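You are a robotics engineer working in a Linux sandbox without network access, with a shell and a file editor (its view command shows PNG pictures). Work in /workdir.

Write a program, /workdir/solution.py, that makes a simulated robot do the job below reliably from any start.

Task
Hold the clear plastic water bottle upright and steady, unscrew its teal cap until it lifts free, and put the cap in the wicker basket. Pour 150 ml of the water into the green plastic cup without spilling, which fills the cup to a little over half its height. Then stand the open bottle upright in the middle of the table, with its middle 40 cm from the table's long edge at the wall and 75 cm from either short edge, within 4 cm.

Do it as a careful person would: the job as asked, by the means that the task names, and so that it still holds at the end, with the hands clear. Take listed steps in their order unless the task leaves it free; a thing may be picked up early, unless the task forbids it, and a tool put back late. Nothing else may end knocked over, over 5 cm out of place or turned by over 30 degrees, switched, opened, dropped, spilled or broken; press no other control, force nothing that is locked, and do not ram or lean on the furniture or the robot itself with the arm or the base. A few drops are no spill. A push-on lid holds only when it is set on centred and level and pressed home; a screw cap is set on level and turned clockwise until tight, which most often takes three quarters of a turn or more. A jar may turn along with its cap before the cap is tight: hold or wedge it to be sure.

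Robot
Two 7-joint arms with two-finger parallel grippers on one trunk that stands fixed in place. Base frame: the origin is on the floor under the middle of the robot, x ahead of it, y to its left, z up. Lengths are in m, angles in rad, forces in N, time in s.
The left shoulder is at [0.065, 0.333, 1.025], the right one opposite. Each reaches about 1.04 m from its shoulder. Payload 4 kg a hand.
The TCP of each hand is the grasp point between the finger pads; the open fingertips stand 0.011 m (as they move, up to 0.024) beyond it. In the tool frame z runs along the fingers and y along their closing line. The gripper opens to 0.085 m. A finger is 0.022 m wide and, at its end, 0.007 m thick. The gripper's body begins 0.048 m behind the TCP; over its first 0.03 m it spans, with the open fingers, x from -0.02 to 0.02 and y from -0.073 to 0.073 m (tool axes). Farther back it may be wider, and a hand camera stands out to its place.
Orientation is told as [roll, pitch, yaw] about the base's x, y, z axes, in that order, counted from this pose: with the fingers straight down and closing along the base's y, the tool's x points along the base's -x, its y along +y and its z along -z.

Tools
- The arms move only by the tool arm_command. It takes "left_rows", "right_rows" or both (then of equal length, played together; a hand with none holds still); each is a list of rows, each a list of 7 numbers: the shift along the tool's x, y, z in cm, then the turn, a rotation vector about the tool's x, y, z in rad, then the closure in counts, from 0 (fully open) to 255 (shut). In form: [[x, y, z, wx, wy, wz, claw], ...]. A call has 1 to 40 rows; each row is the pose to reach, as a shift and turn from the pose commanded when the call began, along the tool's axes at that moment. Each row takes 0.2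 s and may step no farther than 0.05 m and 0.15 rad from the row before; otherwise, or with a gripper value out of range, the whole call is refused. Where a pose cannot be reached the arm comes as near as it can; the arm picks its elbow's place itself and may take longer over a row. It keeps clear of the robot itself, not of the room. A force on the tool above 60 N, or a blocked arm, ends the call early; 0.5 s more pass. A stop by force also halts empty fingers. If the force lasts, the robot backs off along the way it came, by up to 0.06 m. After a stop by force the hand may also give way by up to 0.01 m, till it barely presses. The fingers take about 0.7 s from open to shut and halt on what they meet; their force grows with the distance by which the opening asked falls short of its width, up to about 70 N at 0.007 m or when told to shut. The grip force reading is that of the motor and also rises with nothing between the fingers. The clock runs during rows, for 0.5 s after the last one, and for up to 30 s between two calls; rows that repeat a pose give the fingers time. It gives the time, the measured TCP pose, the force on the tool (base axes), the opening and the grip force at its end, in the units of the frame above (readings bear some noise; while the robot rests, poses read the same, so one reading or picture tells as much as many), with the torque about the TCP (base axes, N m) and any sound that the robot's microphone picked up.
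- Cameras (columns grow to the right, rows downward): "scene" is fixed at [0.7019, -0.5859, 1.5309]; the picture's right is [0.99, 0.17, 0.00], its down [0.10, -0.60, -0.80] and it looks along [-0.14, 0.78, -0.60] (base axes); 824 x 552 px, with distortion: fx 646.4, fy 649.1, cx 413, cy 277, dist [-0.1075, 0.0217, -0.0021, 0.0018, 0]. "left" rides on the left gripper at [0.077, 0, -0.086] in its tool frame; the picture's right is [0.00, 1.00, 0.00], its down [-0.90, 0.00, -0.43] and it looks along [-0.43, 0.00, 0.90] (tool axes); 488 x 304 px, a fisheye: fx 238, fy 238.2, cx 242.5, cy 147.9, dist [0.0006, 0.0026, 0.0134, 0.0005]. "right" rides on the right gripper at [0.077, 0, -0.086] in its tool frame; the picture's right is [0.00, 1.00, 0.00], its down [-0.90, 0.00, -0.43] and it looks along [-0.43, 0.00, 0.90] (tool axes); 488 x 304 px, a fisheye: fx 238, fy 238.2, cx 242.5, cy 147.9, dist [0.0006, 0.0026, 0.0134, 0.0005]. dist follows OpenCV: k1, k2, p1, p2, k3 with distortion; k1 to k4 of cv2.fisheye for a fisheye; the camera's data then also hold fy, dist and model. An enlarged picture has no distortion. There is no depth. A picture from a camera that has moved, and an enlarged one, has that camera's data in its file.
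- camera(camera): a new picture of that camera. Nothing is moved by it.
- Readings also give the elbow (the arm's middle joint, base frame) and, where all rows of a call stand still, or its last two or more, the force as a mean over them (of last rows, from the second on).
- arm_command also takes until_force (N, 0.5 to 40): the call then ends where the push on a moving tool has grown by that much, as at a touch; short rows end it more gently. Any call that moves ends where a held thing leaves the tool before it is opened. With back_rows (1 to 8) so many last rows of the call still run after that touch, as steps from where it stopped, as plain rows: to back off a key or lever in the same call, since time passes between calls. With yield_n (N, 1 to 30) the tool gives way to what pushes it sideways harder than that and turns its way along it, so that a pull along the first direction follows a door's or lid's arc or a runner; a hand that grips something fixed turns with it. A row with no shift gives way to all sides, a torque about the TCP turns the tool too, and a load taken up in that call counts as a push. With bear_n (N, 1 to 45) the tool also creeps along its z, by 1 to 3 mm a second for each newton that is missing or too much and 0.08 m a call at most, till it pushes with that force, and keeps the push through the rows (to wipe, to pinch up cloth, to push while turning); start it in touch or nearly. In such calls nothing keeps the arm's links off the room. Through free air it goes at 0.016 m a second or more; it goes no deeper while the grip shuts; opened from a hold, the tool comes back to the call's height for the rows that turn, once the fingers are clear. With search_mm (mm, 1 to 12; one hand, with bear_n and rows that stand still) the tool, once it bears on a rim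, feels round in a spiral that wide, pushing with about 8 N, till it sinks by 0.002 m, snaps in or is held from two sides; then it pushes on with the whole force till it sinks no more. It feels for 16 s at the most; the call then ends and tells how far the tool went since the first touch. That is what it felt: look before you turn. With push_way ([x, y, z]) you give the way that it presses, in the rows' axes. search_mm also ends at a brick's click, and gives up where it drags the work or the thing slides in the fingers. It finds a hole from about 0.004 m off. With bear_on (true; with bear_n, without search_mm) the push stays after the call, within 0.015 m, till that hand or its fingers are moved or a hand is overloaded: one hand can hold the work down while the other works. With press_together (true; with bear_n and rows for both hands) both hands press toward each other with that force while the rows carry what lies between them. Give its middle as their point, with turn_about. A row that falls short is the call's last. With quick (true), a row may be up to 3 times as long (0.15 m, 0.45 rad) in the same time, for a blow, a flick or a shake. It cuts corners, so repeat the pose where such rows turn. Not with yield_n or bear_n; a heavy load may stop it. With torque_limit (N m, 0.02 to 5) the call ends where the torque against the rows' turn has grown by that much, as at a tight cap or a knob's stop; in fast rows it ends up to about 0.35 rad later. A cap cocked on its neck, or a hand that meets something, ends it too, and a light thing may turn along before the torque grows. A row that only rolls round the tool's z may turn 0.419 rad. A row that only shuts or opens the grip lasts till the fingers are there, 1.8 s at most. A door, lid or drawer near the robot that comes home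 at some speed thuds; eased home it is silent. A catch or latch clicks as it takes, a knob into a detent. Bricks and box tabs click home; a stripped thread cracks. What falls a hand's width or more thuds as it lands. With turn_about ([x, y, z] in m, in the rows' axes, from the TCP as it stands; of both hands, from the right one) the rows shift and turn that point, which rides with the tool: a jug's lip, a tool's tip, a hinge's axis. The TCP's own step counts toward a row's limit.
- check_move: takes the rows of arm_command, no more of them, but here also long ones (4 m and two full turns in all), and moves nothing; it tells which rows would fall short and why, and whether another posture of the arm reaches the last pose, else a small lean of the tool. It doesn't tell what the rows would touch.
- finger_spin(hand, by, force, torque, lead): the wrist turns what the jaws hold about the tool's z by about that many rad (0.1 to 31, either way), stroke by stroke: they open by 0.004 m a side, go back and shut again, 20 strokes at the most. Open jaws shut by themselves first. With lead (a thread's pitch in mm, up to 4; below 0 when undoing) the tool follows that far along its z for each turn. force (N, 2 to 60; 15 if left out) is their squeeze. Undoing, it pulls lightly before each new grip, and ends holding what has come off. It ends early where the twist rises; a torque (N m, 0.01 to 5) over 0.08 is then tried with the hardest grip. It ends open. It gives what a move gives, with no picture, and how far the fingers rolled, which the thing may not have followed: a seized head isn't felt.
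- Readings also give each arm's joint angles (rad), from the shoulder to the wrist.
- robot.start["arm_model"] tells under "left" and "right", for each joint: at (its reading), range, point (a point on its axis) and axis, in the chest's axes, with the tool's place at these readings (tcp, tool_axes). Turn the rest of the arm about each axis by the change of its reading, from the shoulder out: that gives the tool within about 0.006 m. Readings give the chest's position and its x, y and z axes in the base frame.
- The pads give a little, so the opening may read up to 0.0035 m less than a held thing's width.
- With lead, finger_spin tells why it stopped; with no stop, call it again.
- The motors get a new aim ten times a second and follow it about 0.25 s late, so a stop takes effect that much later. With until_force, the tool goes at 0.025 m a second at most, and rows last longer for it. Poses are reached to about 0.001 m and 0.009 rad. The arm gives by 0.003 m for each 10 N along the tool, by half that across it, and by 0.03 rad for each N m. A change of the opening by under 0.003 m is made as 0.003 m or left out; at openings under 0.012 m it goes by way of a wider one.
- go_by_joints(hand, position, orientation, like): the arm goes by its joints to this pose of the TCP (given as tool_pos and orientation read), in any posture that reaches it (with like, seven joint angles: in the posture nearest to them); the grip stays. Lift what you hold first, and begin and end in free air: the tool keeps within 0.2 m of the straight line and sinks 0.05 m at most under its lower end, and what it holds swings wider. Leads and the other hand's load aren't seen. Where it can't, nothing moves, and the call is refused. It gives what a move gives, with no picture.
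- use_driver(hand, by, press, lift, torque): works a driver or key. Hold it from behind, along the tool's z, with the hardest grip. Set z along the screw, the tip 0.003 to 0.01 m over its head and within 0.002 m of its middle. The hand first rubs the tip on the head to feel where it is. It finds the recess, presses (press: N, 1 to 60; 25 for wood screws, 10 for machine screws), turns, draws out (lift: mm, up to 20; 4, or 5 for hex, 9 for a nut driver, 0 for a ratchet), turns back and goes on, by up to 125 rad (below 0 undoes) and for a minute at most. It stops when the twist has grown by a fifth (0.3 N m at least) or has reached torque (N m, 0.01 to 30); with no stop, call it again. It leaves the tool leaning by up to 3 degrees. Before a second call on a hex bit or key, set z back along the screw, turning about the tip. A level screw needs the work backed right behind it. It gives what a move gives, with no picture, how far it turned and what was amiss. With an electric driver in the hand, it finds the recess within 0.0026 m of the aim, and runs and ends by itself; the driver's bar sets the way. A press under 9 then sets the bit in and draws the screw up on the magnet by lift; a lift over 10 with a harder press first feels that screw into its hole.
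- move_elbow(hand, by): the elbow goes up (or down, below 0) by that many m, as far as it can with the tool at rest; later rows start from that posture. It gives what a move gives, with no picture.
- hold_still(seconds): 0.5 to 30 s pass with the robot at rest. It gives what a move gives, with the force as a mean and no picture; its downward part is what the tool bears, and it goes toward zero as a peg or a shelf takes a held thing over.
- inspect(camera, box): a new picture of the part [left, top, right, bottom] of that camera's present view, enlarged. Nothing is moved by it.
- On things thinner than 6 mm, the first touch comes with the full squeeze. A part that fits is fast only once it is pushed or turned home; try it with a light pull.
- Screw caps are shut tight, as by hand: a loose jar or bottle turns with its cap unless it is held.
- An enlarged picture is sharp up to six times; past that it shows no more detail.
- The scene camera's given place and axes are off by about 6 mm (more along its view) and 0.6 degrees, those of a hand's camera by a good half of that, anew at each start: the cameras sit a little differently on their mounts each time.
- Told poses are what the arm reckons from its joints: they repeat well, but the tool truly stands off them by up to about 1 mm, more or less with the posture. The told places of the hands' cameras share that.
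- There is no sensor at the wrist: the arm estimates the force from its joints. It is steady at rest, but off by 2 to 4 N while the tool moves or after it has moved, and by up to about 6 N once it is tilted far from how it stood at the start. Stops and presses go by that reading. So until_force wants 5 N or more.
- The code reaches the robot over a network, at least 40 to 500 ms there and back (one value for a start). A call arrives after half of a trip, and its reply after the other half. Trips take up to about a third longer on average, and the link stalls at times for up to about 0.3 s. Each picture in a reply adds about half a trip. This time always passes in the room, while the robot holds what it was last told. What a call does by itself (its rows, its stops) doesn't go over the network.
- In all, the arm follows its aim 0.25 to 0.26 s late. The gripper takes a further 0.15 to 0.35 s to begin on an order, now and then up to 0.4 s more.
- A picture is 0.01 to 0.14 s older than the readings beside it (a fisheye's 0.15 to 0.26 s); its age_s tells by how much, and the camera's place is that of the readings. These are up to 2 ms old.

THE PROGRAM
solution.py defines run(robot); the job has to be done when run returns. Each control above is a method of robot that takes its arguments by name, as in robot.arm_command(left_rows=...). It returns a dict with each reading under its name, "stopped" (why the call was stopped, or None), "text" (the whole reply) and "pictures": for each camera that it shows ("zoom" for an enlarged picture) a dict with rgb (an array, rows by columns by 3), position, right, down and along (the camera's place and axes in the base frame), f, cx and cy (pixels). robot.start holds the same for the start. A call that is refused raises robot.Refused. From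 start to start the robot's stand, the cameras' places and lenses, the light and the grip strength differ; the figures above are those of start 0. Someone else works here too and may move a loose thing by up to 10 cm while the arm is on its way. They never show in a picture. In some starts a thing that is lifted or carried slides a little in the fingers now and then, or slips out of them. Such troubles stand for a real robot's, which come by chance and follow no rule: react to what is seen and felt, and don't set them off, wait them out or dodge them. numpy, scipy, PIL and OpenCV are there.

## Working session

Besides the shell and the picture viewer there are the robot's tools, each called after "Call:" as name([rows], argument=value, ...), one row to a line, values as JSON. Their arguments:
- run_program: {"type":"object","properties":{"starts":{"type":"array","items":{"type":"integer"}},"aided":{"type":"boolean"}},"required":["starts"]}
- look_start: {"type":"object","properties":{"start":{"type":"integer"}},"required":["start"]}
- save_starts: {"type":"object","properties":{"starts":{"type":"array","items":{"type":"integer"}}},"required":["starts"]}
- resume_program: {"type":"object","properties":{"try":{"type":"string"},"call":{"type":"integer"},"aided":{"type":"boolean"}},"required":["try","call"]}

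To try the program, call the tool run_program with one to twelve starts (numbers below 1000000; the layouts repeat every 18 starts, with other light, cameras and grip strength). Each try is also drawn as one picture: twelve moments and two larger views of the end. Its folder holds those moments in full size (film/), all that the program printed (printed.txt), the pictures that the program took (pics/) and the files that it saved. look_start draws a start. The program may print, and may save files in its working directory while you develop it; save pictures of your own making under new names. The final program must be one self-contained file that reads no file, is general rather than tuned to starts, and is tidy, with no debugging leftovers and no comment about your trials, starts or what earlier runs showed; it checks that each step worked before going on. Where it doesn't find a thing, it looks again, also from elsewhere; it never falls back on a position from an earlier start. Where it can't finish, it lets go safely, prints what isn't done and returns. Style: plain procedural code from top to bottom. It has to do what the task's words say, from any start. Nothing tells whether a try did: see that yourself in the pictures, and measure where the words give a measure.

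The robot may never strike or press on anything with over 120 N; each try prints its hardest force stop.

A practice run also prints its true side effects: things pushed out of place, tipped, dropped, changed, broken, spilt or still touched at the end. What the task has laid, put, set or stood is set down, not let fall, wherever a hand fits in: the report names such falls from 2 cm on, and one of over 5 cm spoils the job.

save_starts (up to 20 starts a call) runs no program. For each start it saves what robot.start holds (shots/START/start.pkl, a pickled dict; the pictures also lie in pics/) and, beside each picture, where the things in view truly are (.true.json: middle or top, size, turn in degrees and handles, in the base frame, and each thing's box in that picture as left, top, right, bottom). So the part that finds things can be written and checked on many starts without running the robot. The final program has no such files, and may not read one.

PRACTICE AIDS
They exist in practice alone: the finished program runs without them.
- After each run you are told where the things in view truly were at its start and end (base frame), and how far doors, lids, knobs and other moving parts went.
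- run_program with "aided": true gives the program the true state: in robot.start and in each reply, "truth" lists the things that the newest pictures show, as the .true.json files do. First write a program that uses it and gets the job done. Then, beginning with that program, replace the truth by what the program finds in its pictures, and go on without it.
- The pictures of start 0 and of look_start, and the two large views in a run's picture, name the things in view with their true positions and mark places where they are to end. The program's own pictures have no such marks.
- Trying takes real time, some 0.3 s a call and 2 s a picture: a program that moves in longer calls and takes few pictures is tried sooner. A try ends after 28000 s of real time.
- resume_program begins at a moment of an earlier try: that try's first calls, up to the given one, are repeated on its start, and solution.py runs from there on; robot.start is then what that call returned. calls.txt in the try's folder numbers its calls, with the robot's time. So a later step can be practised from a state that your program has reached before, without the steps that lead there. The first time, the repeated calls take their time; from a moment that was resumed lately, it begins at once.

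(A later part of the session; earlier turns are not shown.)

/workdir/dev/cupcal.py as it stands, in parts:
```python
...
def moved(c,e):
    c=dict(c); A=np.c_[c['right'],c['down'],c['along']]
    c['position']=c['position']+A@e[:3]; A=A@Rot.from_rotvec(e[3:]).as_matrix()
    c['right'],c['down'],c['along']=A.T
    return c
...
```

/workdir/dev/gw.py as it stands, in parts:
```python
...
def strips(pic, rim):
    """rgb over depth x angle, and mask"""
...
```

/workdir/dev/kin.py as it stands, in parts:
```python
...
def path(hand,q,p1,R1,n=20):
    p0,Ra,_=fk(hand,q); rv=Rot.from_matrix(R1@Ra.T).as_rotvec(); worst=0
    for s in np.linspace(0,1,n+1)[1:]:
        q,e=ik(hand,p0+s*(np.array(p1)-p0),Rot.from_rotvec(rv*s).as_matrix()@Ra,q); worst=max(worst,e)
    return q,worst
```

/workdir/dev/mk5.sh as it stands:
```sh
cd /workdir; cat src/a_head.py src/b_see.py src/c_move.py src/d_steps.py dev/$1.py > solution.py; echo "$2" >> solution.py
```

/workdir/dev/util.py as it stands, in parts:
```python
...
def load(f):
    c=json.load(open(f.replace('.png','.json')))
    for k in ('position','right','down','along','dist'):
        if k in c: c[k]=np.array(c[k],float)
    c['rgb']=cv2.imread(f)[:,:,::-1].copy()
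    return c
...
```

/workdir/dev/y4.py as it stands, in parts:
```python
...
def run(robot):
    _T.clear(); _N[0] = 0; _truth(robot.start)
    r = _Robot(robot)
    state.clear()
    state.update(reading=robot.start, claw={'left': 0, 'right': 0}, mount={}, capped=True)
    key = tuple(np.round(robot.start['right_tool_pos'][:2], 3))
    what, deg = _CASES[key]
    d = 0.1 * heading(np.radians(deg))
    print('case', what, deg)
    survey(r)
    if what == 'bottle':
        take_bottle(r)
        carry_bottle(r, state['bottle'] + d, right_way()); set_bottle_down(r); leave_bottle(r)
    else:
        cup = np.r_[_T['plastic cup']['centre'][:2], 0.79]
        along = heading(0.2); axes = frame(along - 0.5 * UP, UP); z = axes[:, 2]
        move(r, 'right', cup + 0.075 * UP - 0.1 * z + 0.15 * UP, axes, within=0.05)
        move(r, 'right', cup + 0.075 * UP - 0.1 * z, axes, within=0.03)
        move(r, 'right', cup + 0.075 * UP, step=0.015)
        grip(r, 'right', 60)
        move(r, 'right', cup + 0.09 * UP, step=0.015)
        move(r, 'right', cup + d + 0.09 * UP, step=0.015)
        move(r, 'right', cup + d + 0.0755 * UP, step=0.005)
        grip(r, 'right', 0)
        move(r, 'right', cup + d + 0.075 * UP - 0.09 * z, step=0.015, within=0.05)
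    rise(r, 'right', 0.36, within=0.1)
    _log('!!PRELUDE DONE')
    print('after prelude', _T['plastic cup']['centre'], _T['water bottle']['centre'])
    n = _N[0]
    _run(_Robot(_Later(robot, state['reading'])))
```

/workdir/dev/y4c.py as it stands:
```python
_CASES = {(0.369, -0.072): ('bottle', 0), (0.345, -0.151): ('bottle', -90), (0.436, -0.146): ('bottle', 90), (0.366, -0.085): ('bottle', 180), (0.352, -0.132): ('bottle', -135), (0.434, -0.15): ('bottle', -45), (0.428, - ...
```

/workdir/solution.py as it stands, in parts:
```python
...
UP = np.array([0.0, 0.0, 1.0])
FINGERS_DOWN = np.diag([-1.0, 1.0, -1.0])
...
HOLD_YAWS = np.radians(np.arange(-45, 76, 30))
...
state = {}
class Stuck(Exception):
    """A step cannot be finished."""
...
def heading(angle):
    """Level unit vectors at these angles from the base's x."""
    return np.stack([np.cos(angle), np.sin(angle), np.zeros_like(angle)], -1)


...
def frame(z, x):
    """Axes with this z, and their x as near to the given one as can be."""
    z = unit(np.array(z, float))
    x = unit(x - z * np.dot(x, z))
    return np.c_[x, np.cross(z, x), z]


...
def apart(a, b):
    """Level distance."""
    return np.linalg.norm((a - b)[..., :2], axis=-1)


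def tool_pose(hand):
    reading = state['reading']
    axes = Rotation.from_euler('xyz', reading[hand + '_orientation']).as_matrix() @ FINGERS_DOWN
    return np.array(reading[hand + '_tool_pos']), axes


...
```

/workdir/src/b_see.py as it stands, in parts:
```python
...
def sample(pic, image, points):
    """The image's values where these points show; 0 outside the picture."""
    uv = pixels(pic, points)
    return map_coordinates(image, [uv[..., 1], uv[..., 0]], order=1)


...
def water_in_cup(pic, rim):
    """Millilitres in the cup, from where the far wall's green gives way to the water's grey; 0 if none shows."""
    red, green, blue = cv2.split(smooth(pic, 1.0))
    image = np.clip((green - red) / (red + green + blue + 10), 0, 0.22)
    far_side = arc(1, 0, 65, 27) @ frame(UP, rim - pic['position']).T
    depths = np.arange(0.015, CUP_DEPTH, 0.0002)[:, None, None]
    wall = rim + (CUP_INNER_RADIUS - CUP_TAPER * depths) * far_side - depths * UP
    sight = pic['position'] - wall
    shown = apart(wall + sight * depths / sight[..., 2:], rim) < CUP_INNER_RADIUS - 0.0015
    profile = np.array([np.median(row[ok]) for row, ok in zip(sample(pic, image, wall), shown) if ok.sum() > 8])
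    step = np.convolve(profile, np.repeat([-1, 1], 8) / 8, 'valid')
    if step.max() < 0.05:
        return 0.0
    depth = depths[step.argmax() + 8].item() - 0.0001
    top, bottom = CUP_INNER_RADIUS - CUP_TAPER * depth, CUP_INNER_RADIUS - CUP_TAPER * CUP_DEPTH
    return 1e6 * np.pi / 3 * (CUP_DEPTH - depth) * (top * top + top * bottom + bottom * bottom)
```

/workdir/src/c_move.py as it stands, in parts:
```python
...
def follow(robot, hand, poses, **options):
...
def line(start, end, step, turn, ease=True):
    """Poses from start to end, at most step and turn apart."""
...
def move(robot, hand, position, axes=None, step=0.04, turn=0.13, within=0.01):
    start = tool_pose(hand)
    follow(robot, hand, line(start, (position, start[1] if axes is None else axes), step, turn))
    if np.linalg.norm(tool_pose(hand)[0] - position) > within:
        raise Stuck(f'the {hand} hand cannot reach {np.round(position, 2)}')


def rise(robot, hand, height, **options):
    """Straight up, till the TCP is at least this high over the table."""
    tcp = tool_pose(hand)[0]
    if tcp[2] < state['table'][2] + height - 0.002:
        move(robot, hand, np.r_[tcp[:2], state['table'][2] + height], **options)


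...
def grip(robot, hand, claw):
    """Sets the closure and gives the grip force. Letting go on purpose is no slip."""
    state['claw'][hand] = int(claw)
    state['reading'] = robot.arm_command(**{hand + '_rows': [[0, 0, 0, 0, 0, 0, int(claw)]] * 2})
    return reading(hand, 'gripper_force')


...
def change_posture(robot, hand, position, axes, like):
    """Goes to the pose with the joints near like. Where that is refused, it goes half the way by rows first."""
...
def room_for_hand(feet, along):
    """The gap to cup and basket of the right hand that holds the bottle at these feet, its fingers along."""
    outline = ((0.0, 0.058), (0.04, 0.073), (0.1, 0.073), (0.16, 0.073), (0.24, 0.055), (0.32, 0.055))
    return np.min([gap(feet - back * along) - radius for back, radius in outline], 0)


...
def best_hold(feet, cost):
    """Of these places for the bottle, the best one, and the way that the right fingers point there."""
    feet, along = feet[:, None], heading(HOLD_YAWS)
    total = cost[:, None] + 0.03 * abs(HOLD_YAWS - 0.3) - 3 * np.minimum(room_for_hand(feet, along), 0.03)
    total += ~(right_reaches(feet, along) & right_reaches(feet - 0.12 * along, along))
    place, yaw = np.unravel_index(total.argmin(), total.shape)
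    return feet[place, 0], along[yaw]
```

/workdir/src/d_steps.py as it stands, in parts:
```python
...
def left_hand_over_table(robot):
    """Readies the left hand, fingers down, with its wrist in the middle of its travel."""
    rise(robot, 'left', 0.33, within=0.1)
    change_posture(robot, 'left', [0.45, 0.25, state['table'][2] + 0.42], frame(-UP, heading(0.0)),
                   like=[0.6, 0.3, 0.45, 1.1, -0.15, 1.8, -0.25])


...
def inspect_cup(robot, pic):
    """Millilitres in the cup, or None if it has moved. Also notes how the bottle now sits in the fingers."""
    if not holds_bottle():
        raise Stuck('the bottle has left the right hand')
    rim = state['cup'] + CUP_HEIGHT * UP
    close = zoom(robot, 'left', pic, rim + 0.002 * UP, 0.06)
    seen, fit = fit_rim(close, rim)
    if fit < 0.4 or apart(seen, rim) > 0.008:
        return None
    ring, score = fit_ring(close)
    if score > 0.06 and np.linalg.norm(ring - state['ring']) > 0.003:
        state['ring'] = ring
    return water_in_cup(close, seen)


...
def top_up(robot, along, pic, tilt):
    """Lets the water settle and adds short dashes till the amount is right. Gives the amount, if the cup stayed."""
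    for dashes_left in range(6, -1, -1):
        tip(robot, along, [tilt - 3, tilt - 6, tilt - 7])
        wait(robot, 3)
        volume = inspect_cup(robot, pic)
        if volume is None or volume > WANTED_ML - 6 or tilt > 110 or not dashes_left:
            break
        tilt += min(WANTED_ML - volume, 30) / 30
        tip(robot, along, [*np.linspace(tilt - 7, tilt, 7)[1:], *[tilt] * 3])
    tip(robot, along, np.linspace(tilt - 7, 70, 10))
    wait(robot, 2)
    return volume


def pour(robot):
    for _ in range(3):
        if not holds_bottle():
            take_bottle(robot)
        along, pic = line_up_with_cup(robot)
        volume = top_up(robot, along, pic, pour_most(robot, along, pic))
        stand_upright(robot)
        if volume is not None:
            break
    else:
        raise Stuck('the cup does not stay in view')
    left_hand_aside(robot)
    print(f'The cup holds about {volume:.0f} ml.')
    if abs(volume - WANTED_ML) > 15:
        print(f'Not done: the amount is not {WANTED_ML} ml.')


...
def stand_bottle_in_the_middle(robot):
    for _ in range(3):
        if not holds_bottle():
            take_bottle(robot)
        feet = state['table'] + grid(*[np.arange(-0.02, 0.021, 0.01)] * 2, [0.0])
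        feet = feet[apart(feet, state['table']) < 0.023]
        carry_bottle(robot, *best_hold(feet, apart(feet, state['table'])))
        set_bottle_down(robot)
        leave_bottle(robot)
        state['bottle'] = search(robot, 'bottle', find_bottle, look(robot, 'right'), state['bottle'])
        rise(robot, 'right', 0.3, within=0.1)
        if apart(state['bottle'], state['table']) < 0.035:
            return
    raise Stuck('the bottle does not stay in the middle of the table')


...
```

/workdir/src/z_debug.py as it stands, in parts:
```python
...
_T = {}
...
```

View /workdir/pics/wv.png

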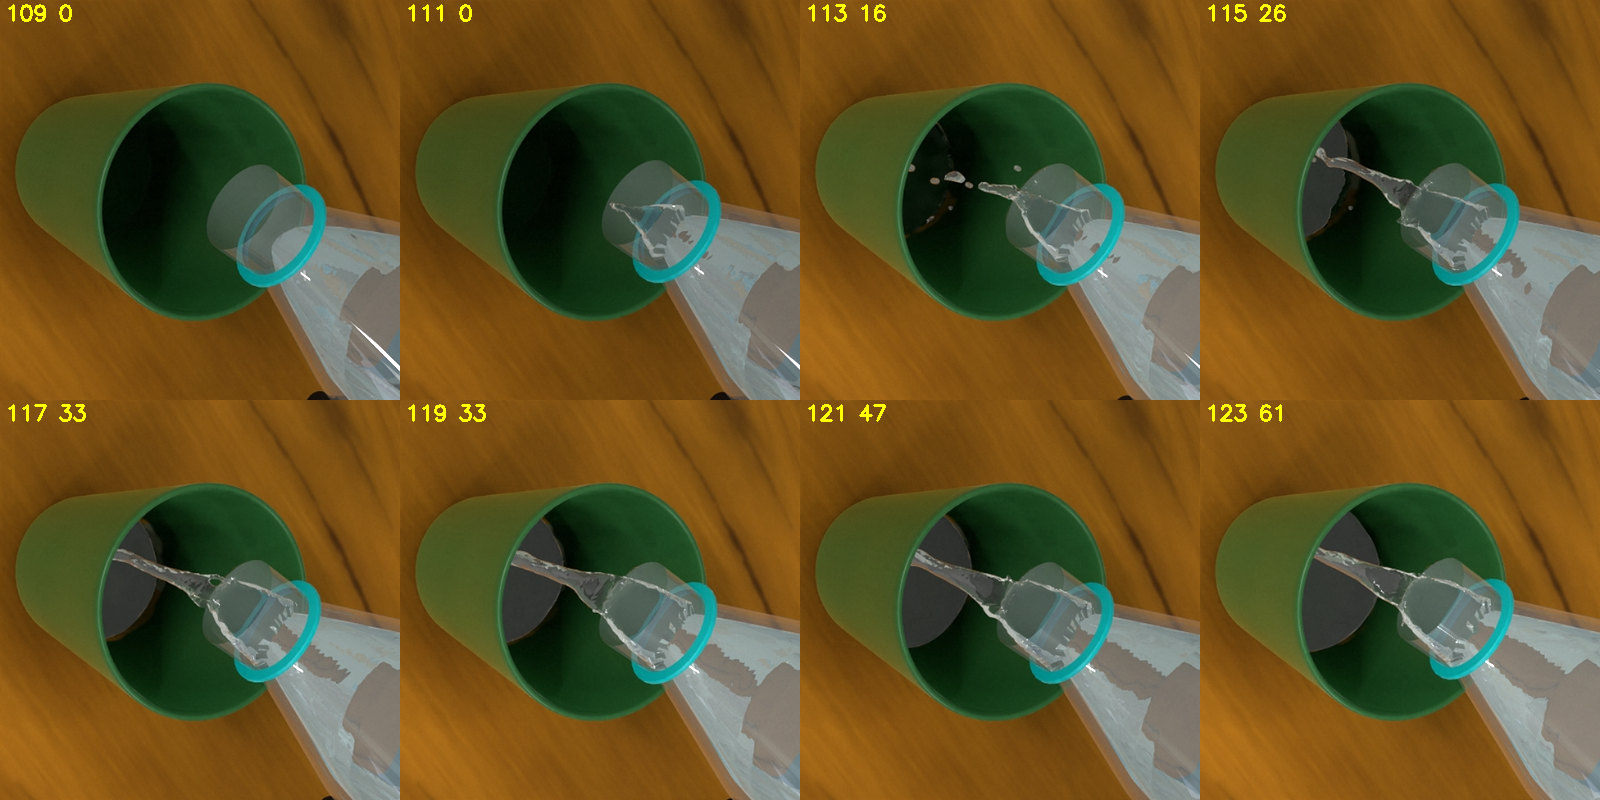

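```bash
cd /workdir; cat > dev/gw7.py <<'E'
import pickle, numpy as np
from scipy.ndimage import convolve1d
data = pickle.load(open('dev/strips.pkl','rb'))
R0,T,D=0.0352,0.088,0.0965
depths=np.arange(0.015,D,0.0002)
d=depths[8:]-0.0001; top,bot=R0-T*d,R0-T*D
V=1e6*np.pi/3*(D-d)*(top*top+top*bot+bot*bot)
grey=lambda s: (s[...,0]+s[...,2])/2/(s[...,1]+10)
def pct(q):
    def f(s,m):
        p = np.array([np.percentile(row[ok],q) for row,ok in zip(grey(s),m) if ok.sum()>8])
        return np.convolve(p, np.repeat([1,-1],8)/8,'valid')
    return f
def cols(kind):
    def f(s,m):
        im=grey(s); c=np.cumsum(np.r_[im[:1]*0,im],0)
        st=(c[16:]-2*c[8:-8]+c[:-16])/8
        ok=m[15:]
        if kind=='mean': return np.array([np.clip(row[o],-0.2,0.2).mean() for row,o in zip(st,ok) if o.sum()>8])
        return np.array([np.median(row[o]) for row,o in zip(st,ok) if o.sum()>8])
    return f
bins=[0,15,25,40,60,100,140,200,300]
print(bins)
ref={k:[pct(50)(s,m) for n,o,s,m in rows] for k,rows in data.items()}
for name,f in (('p50',pct(50)),('p35',pct(35)),('p25',pct(25)),('colmean',cols('mean')),('colmed',cols('med'))):
    false=np.zeros(len(bins)-1); true=np.ones(len(bins)-1); dv=[]; dl=[]
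    for k,rows in data.items():
        st=[f(s,m) for n,o,s,m in rows]
        v=np.array([V[x.argmax()] if x.max()>0.1 else 0 for x in ref[k]])
        hi=np.argmax(v>55)
        for i,x in enumerate(st):
            VV=V[:len(x)]
            above = VV>v[i]+15 if i>=hi-3 else VV>(0 if i<hi-6 else 45)
            if i>=hi and rows[i][1]>0: (dl if i==len(st)-1 else dv).append(VV[x.argmax()]-rows[i][1])
            for j in range(len(bins)-1):
                sel=above&(VV>=bins[j])&(VV<bins[j+1])
                if sel.any(): false[j]=max(false[j],x[sel].max())
                if i>=hi-3 and bins[j]<v[i]<=bins[j+1]: true[j]=min(true[j],x.max())
    print(name,'false',false.round(3),'true',true.round(3),'dv %.2f %.2f %.1f'%(np.mean(dv),np.std(dv),np.abs(dv).max()),'last %.2f %.2f %.1f'%(np.mean(dl),np.std(dl),np.abs(dl).max()))
E
python3 dev/gw7.py
```

```text
[0, 15, 25, 40, 60, 100, 140, 200, 300]
p50 false [0.184 0.154 0.135 0.104 0.03  0.019 0.026 0.079] true [0.149 0.154 0.156 0.187 0.174 0.118 0.111 0.126] dv -0.20 0.79 4.3 last 0.56 0.59 2.1
p35 false [0.138 0.052 0.071 0.073 0.031 0.03  0.029 0.021] true [0.133 0.14  0.136 0.211 0.184 0.116 0.122 0.145] dv -0.78 1.08 4.9 last -0.26 0.78 1.9
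p25 false [0.117 0.041 0.05  0.063 0.036 0.048 0.039 0.027] true [0.104 0.141 0.158 0.195 0.17  0.13  0.134 0.145] dv -1.25 1.29 7.0 last -0.84 1.00 3.8
colmean false [0.132 0.093 0.094 0.041 0.026 0.018 0.019 0.011] true [0.075 0.105 0.11  0.099 0.103 0.097 0.088 0.093] dv -0.50 1.02 5.0 last 0.09 0.98 2.5
colmed false [0.196 0.092 0.088 0.032 0.018 0.015 0.012 0.009] true [0.067 0.111 0.126 0.106 0.125 0.106 0.109 0.106] dv -0.52 1.04 5.4 last 0.25 0.86 2.0
```

```bash
cd /workdir; python3 - <<'E'
import re
def sub(path, old, new):
    s=open(path).read(); assert s.count(old)==1,(path,old,s.count(old)); open(path,'w').write(s.replace(old,new))
sub('src/b_see.py', "    image = np.clip((green - red) / (red + green + blue + 10), 0, 0.22)\n", "    grey = (red + blue) / 2 / (green + 10)\n")
sub('src/b_see.py', """    profile = np.array([np.median(row[ok]) for row, ok in zip(sample(pic, image, wall), shown) if ok.sum() > 8])
    step = np.convolve(profile, np.repeat([-1, 1], 8) / 8, 'valid')
    if step.max() < 0.05:
""", """    profile = [np.percentile(row[ok], 35) for row, ok in zip(sample(pic, grey, wall), shown) if ok.sum() > 8]
    step = np.convolve(profile, np.repeat([1, -1], 8) / 8, 'valid')
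    if step.max() < 0.06:
""")
sub('src/d_steps.py', '''    """Millilitres in the cup, or None if it has moved. Also notes how the bottle now sits in the fingers."""''',
 '''    """Millilitres in the cup; None if it has moved or its water line is lost. Notes how the bottle sits in the hand."""''')
sub('src/d_steps.py', """    return water_in_cup(close, seen)
""", """    volume = water_in_cup(close, seen)
    if volume == 0 and state['water'] > 60:
        return None
    state['water'] = volume
    return volume
""")
sub('src/d_steps.py', "mount={}, capped=True)", "mount={}, capped=True, water=0.0)")
sub('src/d_steps.py', "Gives the amount, if the cup stayed.", "Gives the amount, if it shows.")
sub('src/d_steps.py', "raise Stuck('the cup does not stay in view')", "raise Stuck('the water in the cup does not stay in view')")
sub('src/c_move.py', """    total = cost[:, None] + 0.03 * abs(HOLD_YAWS - 0.3) - 3 * np.minimum(room_for_hand(feet, along), 0.03)
""", """    room = room_for_hand(feet, along)
    total = cost[:, None] + 0.03 * abs(HOLD_YAWS - 0.3) - 3 * np.minimum(room, 0.03) - 5 * np.minimum(room, 0.008)
""")
sub('src/d_steps.py', "best_hold(feet, apart(feet, state['table'])))", "best_hold(feet, 4 * apart(feet, state['table'])))")
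E
python3 - <<'E'
s=open('/workdir/dev/y4.py').read()
s=s.replace("capped=True)","capped=True, water=0.0)")
s=s.replace("""    else:
        cup =""","""    elif what == 'basket':
        b = np.r_[_T['wicker basket']['centre'][:2], 0.79]
        rim = b + [-0.03, 0.107 * (1 if deg > 0 else -1), 0.098]
        if abs(deg) in (0, 180): rim = b + [-0.165, 0, 0.098]
        left_hand_over_table(r)
        axes = frame(-UP, heading(np.pi / 2 if abs(deg) in (0, 180) else 0.0))
        grip(r, 'left', 110)
        move(r, 'left', rim + 0.2 * UP, axes, within=0.05)
        move(r, 'left', rim, axes, step=0.02)
        grip(r, 'left', 255)
        follow(r, 'left', line(tool_pose('left'), (rim + d, axes), 0.01, 0.1), until_force=40)
        grip(r, 'left', 110)
        rise(r, 'left', 0.3, within=0.1)
        grip(r, 'left', 0)
    else:
        cup =""")
s=s.replace("along - 0.5 * UP","along - 1.2 * UP").replace("grip(r, 'right', 60)","grip(r, 'right', 72)")
s=s.replace("    rise(r, 'right', 0.36, within=0.1)\n","    rise(r, 'right', 0.3, within=0.3)\n    change_posture(r, 'right', np.array(robot.start['right_tool_pos']), FINGERS_DOWN, like=list(robot.start['right_joint angles']))\n")
s=s.replace("_T['water bottle']['centre'])","_T['water bottle']['centre'], _T['wicker basket']['centre'], _T['wicker basket']['yaw'])")
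open('/workdir/dev/y4.py','w').write(s)
import pickle,numpy as np
cases=[('basket',-90),('basket',0),('basket',-45),('basket',180),('bottle',-135),('basket',90),('cup',90),('cup',180),('cup',0),('cup',-90),('cup',135),('cup',45)]
out={}
for i,c in enumerate(cases):
    st=pickle.load(open(f'/workdir/shots/{i}/start.pkl','rb'))
    out[tuple(float(v) for v in np.round(st['right_tool_pos'][:2],3))]=c
open('/workdir/dev/y4c.py','w').write('_CASES = '+repr(out)+'\n')
E
sh src/build.sh clean; python3 - <<'E'
import sys,glob,pickle
sys.path.insert(0,'/workdir')
import solution as S
for s in (6,10,11):
    print([round(S.water_in_cup(*pickle.load(open(f,'rb'))['args'])) for f in sorted(glob.glob(f'/workdir/runs/062_start{s}/d_*water_in_cup.pkl'))])
E
sh src/build.sh; cat dev/y4c.py dev/y4.py >> solution.py; python3 -m py_compile solution.py
```

```text
built
[0, 0, 0, 0, 0, 0, 0, 0, 0, 0, 0, 0, 0, 0, 14, 17, 30, 44, 58, 70, 80, 93, 107, 122, 130, 138, 145, 160, 178, 197]
[0, 0, 0, 0, 0, 0, 0, 0, 0, 0, 0, 0, 0, 0, 18, 22, 37, 53, 69, 87, 103, 112, 126, 137, 154, 175, 196, 219]
[0, 0, 0, 0, 0, 0, 0, 0, 0, 0, 0, 0, 0, 0, 10, 21, 31, 47, 64, 77, 90, 99, 112, 125, 138, 150, 174, 200, 219]
built
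```

Call:
run_program(starts=[0,1,2,3,4,5,6,7,8,9,10,11], aided=true)

```text
start 0: the program crashed; ended at 21 s after 5 calls; force stops 0; side effects: none; picture: runs/063_start0/film.png
truly, at the start (base frame, m): water bottle middle [0.67, 0.12, 0.906], turned -90.0 degrees; plastic cup middle [0.67, -0.08, 0.84], turned -90.0 degrees; wooden table top [0.85, 0.15, 0.79], turned -90.0 degrees; bottle cap middle [0.67, 0.12, 1.018], turned -90.0 degrees
truly, at the end (base frame, m): water bottle middle [0.67, 0.12, 0.906], turned -90.0 degrees; plastic cup middle [0.67, -0.08, 0.84], turned -90.0 degrees; wooden table top [0.85, 0.15, 0.79], turned -90.0 degrees; bottle cap middle [0.67, 0.12, 1.018], turned -90.0 degrees
case basket -90
Traceback (most recent call last):
  File "solution.py", line 1078, in run
    b = np.r_[_T['wicker basket']['centre'][:2], 0.79]
              ~~^^^^^^^^^^^^^^^^^
KeyError: 'wicker basket'

start 1: the program ran to its end; ended at 273 s after 150 calls; force stops 0; side effects: basket was pushed out of place; picture: runs/063_start1/film.png
truly, at the start (base frame, m): water bottle middle [0.62, 0.07, 0.906], turned -90.0 degrees; plastic cup middle [0.62, -0.13, 0.84], turned -90.0 degrees; wooden table top [0.8, 0.1, 0.79], turned -90.0 degrees; bottle cap middle [0.62, 0.07, 1.018], turned -90.0 degrees; wicker basket middle [0.6, 0.35, 0.845], turned 0.0 degrees
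truly, at the end (base frame, m): water bottle middle [0.791, 0.109, 0.906], turned -90.0 degrees; plastic cup middle [0.62, -0.13, 0.84], turned -90.0 degrees; wooden table top [0.8, 0.1, 0.79], turned -90.0 degrees; wicker basket middle [0.698, 0.348, 0.845], turned 0.0 degrees; bottle cap middle [0.653, 0.348, 0.806], turned 90.0 degrees; bottle cap middle [1.059, 0.007, 0.975], turned -88.0 degrees; bottle cap middle [1.061, 0.126, 0.94], turned -87.0 degrees; flip lid middle [1.035, 0.252, 0.969], turned to -0.0 degrees (shut 0.0, open 150.0); bottle cap middle [1.056, -0.109, 0.975], turned -102.0 degrees; lotion bottle middle [1.035, 0.252, 0.877], turned -90.0 degrees; lotion bottle middle [1.059, 0.007, 0.884], turned -88.0 degrees
truly, parts that move: flip lid turns from 0 (shut) to 150 (open) degrees: -0 at the start, -0 to -0 on the way, -0 at the end; wipes lid turns from 0 (shut) to 172 (open) degrees: 163.2 at the start, 163.2 to 163.2 on the way, 163.2 at the end
case basket 0
!!MOVED wicker basket 10
after prelude [0.62, -0.13, 0.84] [0.62, 0.07, 0.906] [0.698, 0.348, 0.845] 0.0
The cup holds about 151 ml.

start 2: the program ran to its end; ended at 244 s after 152 calls; force stops 0; side effects: basket was pushed out of place; picture: runs/063_start2/film.png
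truly, at the start (base frame, m): water bottle middle [0.67, 0.07, 0.906], turned -90.0 degrees; plastic cup middle [0.67, -0.13, 0.84], turned -90.0 degrees; wooden table top [0.85, 0.1, 0.79], turned -90.0 degrees; bottle cap middle [0.67, 0.07, 1.018], turned -90.0 degrees; wicker basket middle [0.65, 0.35, 0.845], turned 0.0 degrees
truly, at the end (base frame, m): water bottle middle [0.849, 0.095, 0.906], turned -89.0 degrees; plastic cup middle [0.67, -0.13, 0.84], turned -90.0 degrees; wooden table top [0.85, 0.1, 0.79], turned -90.0 degrees; wicker basket middle [0.717, 0.273, 0.845], turned 2.0 degrees; bottle cap middle [0.671, 0.273, 0.806], turned 91.0 degrees; bottle cap middle [1.109, 0.007, 0.975], turned -88.0 degrees; bottle cap middle [1.111, 0.126, 0.94], turned -87.0 degrees; flip lid middle [1.085, 0.252, 0.969], turned to -0.0 degrees (shut 0.0, open 150.0); bottle cap middle [1.106, -0.109, 0.975], turned -102.0 degrees; lotion bottle middle [1.109, 0.007, 0.884], turned -88.0 degrees; lotion bottle middle [1.085, 0.252, 0.877], turned -90.0 degrees
truly, parts that move: flip lid turns from 0 (shut) to 150 (open) degrees: -0 at the start, -0 to -0 on the way, -0 at the end; wipes lid turns from 0 (shut) to 172 (open) degrees: 163.2 at the start, 163.2 to 163.2 on the way, 163.2 at the end
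case basket -45
!!MOVED wicker basket 9
!!MOVED wicker basket 10
!!MOVED wicker basket 11
after prelude [0.67, -0.13, 0.84] [0.67, 0.07, 0.906] [0.717, 0.273, 0.845] 2.0
The cup holds about 147 ml.

start 3: the program crashed; ended at 22 s after 5 calls; force stops 0; side effects: none; picture: runs/063_start3/film.png
truly, at the start (base frame, m): water bottle middle [0.67, 0.12, 0.906], turned -90.0 degrees; plastic cup middle [0.67, -0.08, 0.84], turned -90.0 degrees; wooden table top [0.85, 0.15, 0.79], turned -90.0 degrees; bottle cap middle [0.67, 0.12, 1.018], turned -90.0 degrees
truly, at the end (base frame, m): water bottle middle [0.67, 0.12, 0.906], turned -90.0 degrees; plastic cup middle [0.67, -0.08, 0.84], turned -90.0 degrees; wooden table top [0.85, 0.15, 0.79], turned -90.0 degrees; bottle cap middle [0.67, 0.12, 1.018], turned -90.0 degrees
case basket 180
Traceback (most recent call last):
  File "solution.py", line 1078, in run
    b = np.r_[_T['wicker basket']['centre'][:2], 0.79]
              ~~^^^^^^^^^^^^^^^^^
KeyError: 'wicker basket'

start 4: the program ran to its end; ended at 255 s after 170 calls; force stops 0; side effects: none; picture: runs/063_start4/film.png
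truly, at the start (base frame, m): water bottle middle [0.62, 0.07, 0.906], turned -90.0 degrees; plastic cup middle [0.62, -0.13, 0.84], turned -90.0 degrees; wooden table top [0.8, 0.1, 0.79], turned -90.0 degrees; bottle cap middle [0.62, 0.07, 1.018], turned -90.0 degrees; wicker basket middle [0.6, 0.35, 0.845], turned 0.0 degrees
truly, at the end (base frame, m): water bottle middle [0.804, 0.095, 0.906], turned -59.0 degrees; plastic cup middle [0.62, -0.13, 0.84], turned -90.0 degrees; wooden table top [0.8, 0.1, 0.79], turned -90.0 degrees; bottle cap middle [1.059, 0.007, 0.975], turned -88.0 degrees; wicker basket middle [0.6, 0.35, 0.845], turned 0.0 degrees; bottle cap middle [1.061, 0.126, 0.94], turned -87.0 degrees; bottle cap middle [0.566, 0.341, 0.806], turned 91.0 degrees; flip lid middle [1.035, 0.252, 0.969], turned to -0.0 degrees (shut 0.0, open 150.0); bottle cap middle [1.056, -0.109, 0.975], turned -102.0 degrees; lotion bottle middle [1.059, 0.007, 0.884], turned -88.0 degrees; lotion bottle middle [1.035, 0.252, 0.877], turned -90.0 degrees
truly, parts that move: wipes lid turns from 0 (shut) to 172 (open) degrees: 163.2 at the start, 163.2 to 163.2 on the way, 163.2 at the end; flip lid turns from 0 (shut) to 150 (open) degrees: -0 at the start, -0 to -0 on the way, -0 at the end
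case bottle -135
after prelude [0.62, -0.13, 0.84] [0.551, -0.002, 0.906] [0.6, 0.35, 0.845] 0.0
The cup holds about 146 ml.

start 5: the program crashed; ended at 20 s after 5 calls; force stops 0; side effects: none; picture: runs/063_start5/film.png
truly, at the start (base frame, m): water bottle middle [0.67, 0.07, 0.906], turned -90.0 degrees; plastic cup middle [0.67, -0.13, 0.84], turned -90.0 degrees; wooden table top [0.85, 0.1, 0.79], turned -90.0 degrees; bottle cap middle [0.67, 0.07, 1.018], turned -90.0 degrees
truly, at the end (base frame, m): water bottle middle [0.67, 0.07, 0.906], turned -90.0 degrees; plastic cup middle [0.67, -0.13, 0.84], turned -90.0 degrees; wooden table top [0.85, 0.1, 0.79], turned -90.0 degrees; bottle cap middle [0.67, 0.07, 1.018], turned -90.0 degrees
case basket 90
Traceback (most recent call last):
  File "solution.py", line 1078, in run
    b = np.r_[_T['wicker basket']['centre'][:2], 0.79]
              ~~^^^^^^^^^^^^^^^^^
KeyError: 'wicker basket'

start 6: the program ran to its end; ended at 110 s after 62 calls; force stops 0; side effects: water bottle broken; beaker was pushed out of place; picture: runs/063_start6/film.png
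truly, at the start (base frame, m): water bottle middle [0.67, 0.12, 0.906], turned -90.0 degrees; plastic cup middle [0.67, -0.08, 0.84], turned -90.0 degrees; wooden table top [0.85, 0.15, 0.79], turned -90.0 degrees; bottle cap middle [0.67, 0.12, 1.018], turned -90.0 degrees
truly, at the end (base frame, m): water bottle middle [0.617, 0.142, 0.906], turned -61.0 degrees; plastic cup middle [0.67, 0.019, 0.84], turned -90.0 degrees; wooden table top [0.85, 0.15, 0.79], turned -90.0 degrees; bottle cap middle [0.617, 0.142, 1.018], turned -61.0 degrees; wicker basket middle [0.65, 0.4, 0.845], turned 0.0 degrees
truly, parts that move: wipes lid turns from 0 (shut) to 172 (open) degrees: 163.2 at the start, 163.2 to 163.2 on the way, 163.2 at the end
case cup 90
!!MOVED plastic cup 9
!!MOVED plastic cup 10
!!MOVED plastic cup 11
after prelude [0.67, 0.019, 0.84] [0.67, 0.12, 0.906] [0.65, 0.4, 0.845] 0.0
Trouble: the right hand closed on nothing.
Trouble: the right hand closed on nothing.
Trouble: the right hand closed on nothing.
Not done: unscrew the cap; put the cap in the basket; pour the water; stand the bottle in the middle of the table.

start 7: the program crashed; ended at 50 s after 16 calls; force stops 0; side effects: beaker was pushed out of place; picture: runs/063_start7/film.png
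truly, at the start (base frame, m): water bottle middle [0.62, 0.07, 0.906], turned -90.0 degrees; plastic cup middle [0.62, -0.13, 0.84], turned -90.0 degrees; wooden table top [0.8, 0.1, 0.79], turned -90.0 degrees; bottle cap middle [0.62, 0.07, 1.018], turned -90.0 degrees
truly, at the end (base frame, m): water bottle middle [0.62, 0.07, 0.906], turned -90.0 degrees; plastic cup middle [0.521, -0.13, 0.84], turned -90.0 degrees; wooden table top [0.8, 0.1, 0.79], turned -90.0 degrees; bottle cap middle [0.62, 0.07, 1.018], turned -90.0 degrees
truly, parts that move: wipes lid turns from 0 (shut) to 172 (open) degrees: 163.2 at the start, 163.2 to 163.2 on the way, 163.2 at the end
case cup 180
!!MOVED plastic cup 9
!!MOVED plastic cup 10
!!MOVED plastic cup 11
Traceback (most recent call last):
  File "solution.py", line 1106, in run
    print('after prelude', _T['plastic cup']['centre'], _T['water bottle']['centre'], _T['wicker basket']['centre'], _T['wicker basket']['yaw'])
                                                                                      ~~^^^^^^^^^^^^^^^^^
KeyError: 'wicker basket'

start 8: the program ran to its end; ended at 290 s after 143 calls; force stops 0; side effects: beaker was pushed out of place; picture: runs/063_start8/film.png
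truly, at the start (base frame, m): water bottle middle [0.67, 0.07, 0.906], turned -90.0 degrees; plastic cup middle [0.67, -0.13, 0.84], turned -90.0 degrees; wooden table top [0.85, 0.1, 0.79], turned -90.0 degrees; bottle cap middle [0.67, 0.07, 1.018], turned -90.0 degrees; wicker basket middle [0.65, 0.35, 0.845], turned 0.0 degrees
truly, at the end (base frame, m): water bottle middle [0.84, 0.098, 0.906], turned -89.0 degrees; plastic cup middle [0.765, -0.131, 0.84], turned -91.0 degrees; wooden table top [0.85, 0.1, 0.79], turned -90.0 degrees; wicker basket middle [0.65, 0.35, 0.845], turned 0.0 degrees; bottle cap middle [1.109, 0.007, 0.975], turned -88.0 degrees; bottle cap middle [0.605, 0.35, 0.806], turned 91.0 degrees; bottle cap middle [1.111, 0.126, 0.94], turned -87.0 degrees; flip lid middle [1.085, 0.252, 0.969], turned to -0.0 degrees (shut 0.0, open 150.0); bottle cap middle [1.106, -0.109, 0.975], turned -102.0 degrees; lotion bottle middle [1.109, 0.007, 0.884], turned -88.0 degrees
truly, parts that move: wipes lid turns from 0 (shut) to 172 (open) degrees: 163.2 at the start, 163.2 to 163.2 on the way, 163.2 at the end; flip lid turns from 0 (shut) to 150 (open) degrees: -0 at the start, -0 to -0 on the way, -0 at the end
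case cup 0
!!MOVED plastic cup 9
!!MOVED plastic cup 10
!!MOVED plastic cup 11
!!MOVED plastic cup 12
after prelude [0.765, -0.131, 0.84] [0.67, 0.07, 0.906] [0.65, 0.35, 0.845] 0.0
The cup holds about 151 ml.

start 9: the program ran to its end; ended at 271 s after 147 calls; force stops 0; side effects: none; picture: runs/063_start9/film.png
truly, at the start (base frame, m): water bottle middle [0.62, 0.07, 0.906], turned -90.0 degrees; plastic cup middle [0.62, -0.13, 0.84], turned -90.0 degrees; wooden table top [0.8, 0.1, 0.79], turned -90.0 degrees; bottle cap middle [0.62, 0.07, 1.018], turned -90.0 degrees; wicker basket middle [0.6, 0.35, 0.845], turned 0.0 degrees
truly, at the end (base frame, m): water bottle middle [0.798, 0.104, 0.906], turned 2.0 degrees; plastic cup middle [0.639, -0.034, 0.84], turned -90.0 degrees; wooden table top [0.8, 0.1, 0.79], turned -90.0 degrees; bottle cap middle [1.059, 0.007, 0.975], turned -88.0 degrees; bottle cap middle [1.056, -0.109, 0.975], turned -102.0 degrees; bottle cap middle [1.061, 0.126, 0.94], turned -87.0 degrees; lotion bottle middle [1.059, 0.007, 0.884], turned -88.0 degrees; lotion bottle middle [1.056, -0.109, 0.884], turned -102.0 degrees; flip lid middle [1.035, 0.252, 0.969], turned to -0.0 degrees (shut 0.0, open 150.0); powder bottle middle [1.061, 0.126, 0.863], turned -87.0 degrees; wicker basket middle [0.6, 0.35, 0.845], turned 0.0 degrees; bottle cap middle [0.565, 0.368, 0.806], turned 117.0 degrees; lotion bottle middle [1.035, 0.252, 0.877], turned -90.0 degrees
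truly, parts that move: wipes lid turns from 0 (shut) to 172 (open) degrees: 163.2 at the start, 163.2 to 163.2 on the way, 163.2 at the end; flip lid turns from 0 (shut) to 150 (open) degrees: -0 at the start, -0 to -0 on the way, -0 at the end
case cup -90
!!MOVED plastic cup 6
!!MOVED plastic cup 7
after prelude [0.639, -0.034, 0.84] [0.62, 0.07, 0.906] [0.6, 0.35, 0.845] 0.0
Trouble: the left hand lost its hold.
The cup holds about 148 ml.

start 10: the program ran to its end; ended at 276 s after 157 calls; force stops 0; side effects: beaker was pushed out of place; picture: runs/063_start10/film.png
truly, at the start (base frame, m): water bottle middle [0.67, 0.07, 0.906], turned -90.0 degrees; plastic cup middle [0.67, -0.13, 0.84], turned -90.0 degrees; wooden table top [0.85, 0.1, 0.79], turned -90.0 degrees; bottle cap middle [0.67, 0.07, 1.018], turned -90.0 degrees
truly, at the end (base frame, m): water bottle middle [0.849, 0.106, 0.906], turned -89.0 degrees; plastic cup middle [0.602, -0.062, 0.84], turned -95.0 degrees; wooden table top [0.85, 0.1, 0.79], turned -90.0 degrees; wicker basket middle [0.65, 0.35, 0.845], turned 0.0 degrees; bottle cap middle [1.109, 0.007, 0.975], turned -88.0 degrees; bottle cap middle [0.612, 0.345, 0.806], turned 91.0 degrees; bottle cap middle [1.111, 0.126, 0.94], turned -87.0 degrees; flip lid middle [1.085, 0.252, 0.969], turned to -0.0 degrees (shut 0.0, open 150.0); bottle cap middle [1.106, -0.109, 0.975], turned -102.0 degrees; lotion bottle middle [1.109, 0.007, 0.884], turned -88.0 degrees; lotion bottle middle [1.085, 0.252, 0.877], turned -90.0 degrees
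truly, parts that move: wipes lid turns from 0 (shut) to 172 (open) degrees: 163.2 at the start, 163.2 to 163.2 on the way, 163.2 at the end; flip lid turns from 0 (shut) to 150 (open) degrees: -0 at the start, -0 to -0 on the way, -0 at the end
case cup 135
!!MOVED plastic cup 9
!!MOVED plastic cup 10
!!MOVED plastic cup 11
after prelude [0.598, -0.06, 0.84] [0.67, 0.07, 0.906] [0.65, 0.35, 0.845] 0.0
The cup holds about 152 ml.

start 11: the program ran to its end; ended at 95 s after 52 calls; force stops 0; side effects: water bottle broken; beaker was pushed out of place; picture: runs/063_start11/film.png
truly, at the start (base frame, m): water bottle middle [0.62, 0.07, 0.906], turned -90.0 degrees; plastic cup middle [0.62, -0.13, 0.84], turned -90.0 degrees; wooden table top [0.8, 0.1, 0.79], turned -90.0 degrees; bottle cap middle [0.62, 0.07, 1.018], turned -90.0 degrees; wicker basket middle [0.6, 0.35, 0.845], turned 0.0 degrees
truly, at the end (base frame, m): water bottle middle [0.621, 0.071, 0.906], turned -89.0 degrees; plastic cup middle [0.691, -0.059, 0.84], turned -90.0 degrees; wooden table top [0.8, 0.1, 0.79], turned -90.0 degrees; bottle cap middle [0.621, 0.071, 1.018], turned -89.0 degrees; wicker basket middle [0.6, 0.35, 0.845], turned 0.0 degrees
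truly, parts that move: wipes lid turns from 0 (shut) to 172 (open) degrees: 163.2 at the start, 163.2 to 163.2 on the way, 163.2 at the end
case cup 45
!!MOVED plastic cup 9
!!MOVED plastic cup 10
!!MOVED plastic cup 11
after prelude [0.691, -0.059, 0.84] [0.62, 0.07, 0.906] [0.6, 0.35, 0.845] 0.0
Trouble: the right hand closed on nothing.
Trouble: the right hand closed on nothing.
Trouble: the right hand closed on nothing.
Not done: unscrew the cap; put the cap in the basket; pour the water; stand the bottle in the middle of the table.
```

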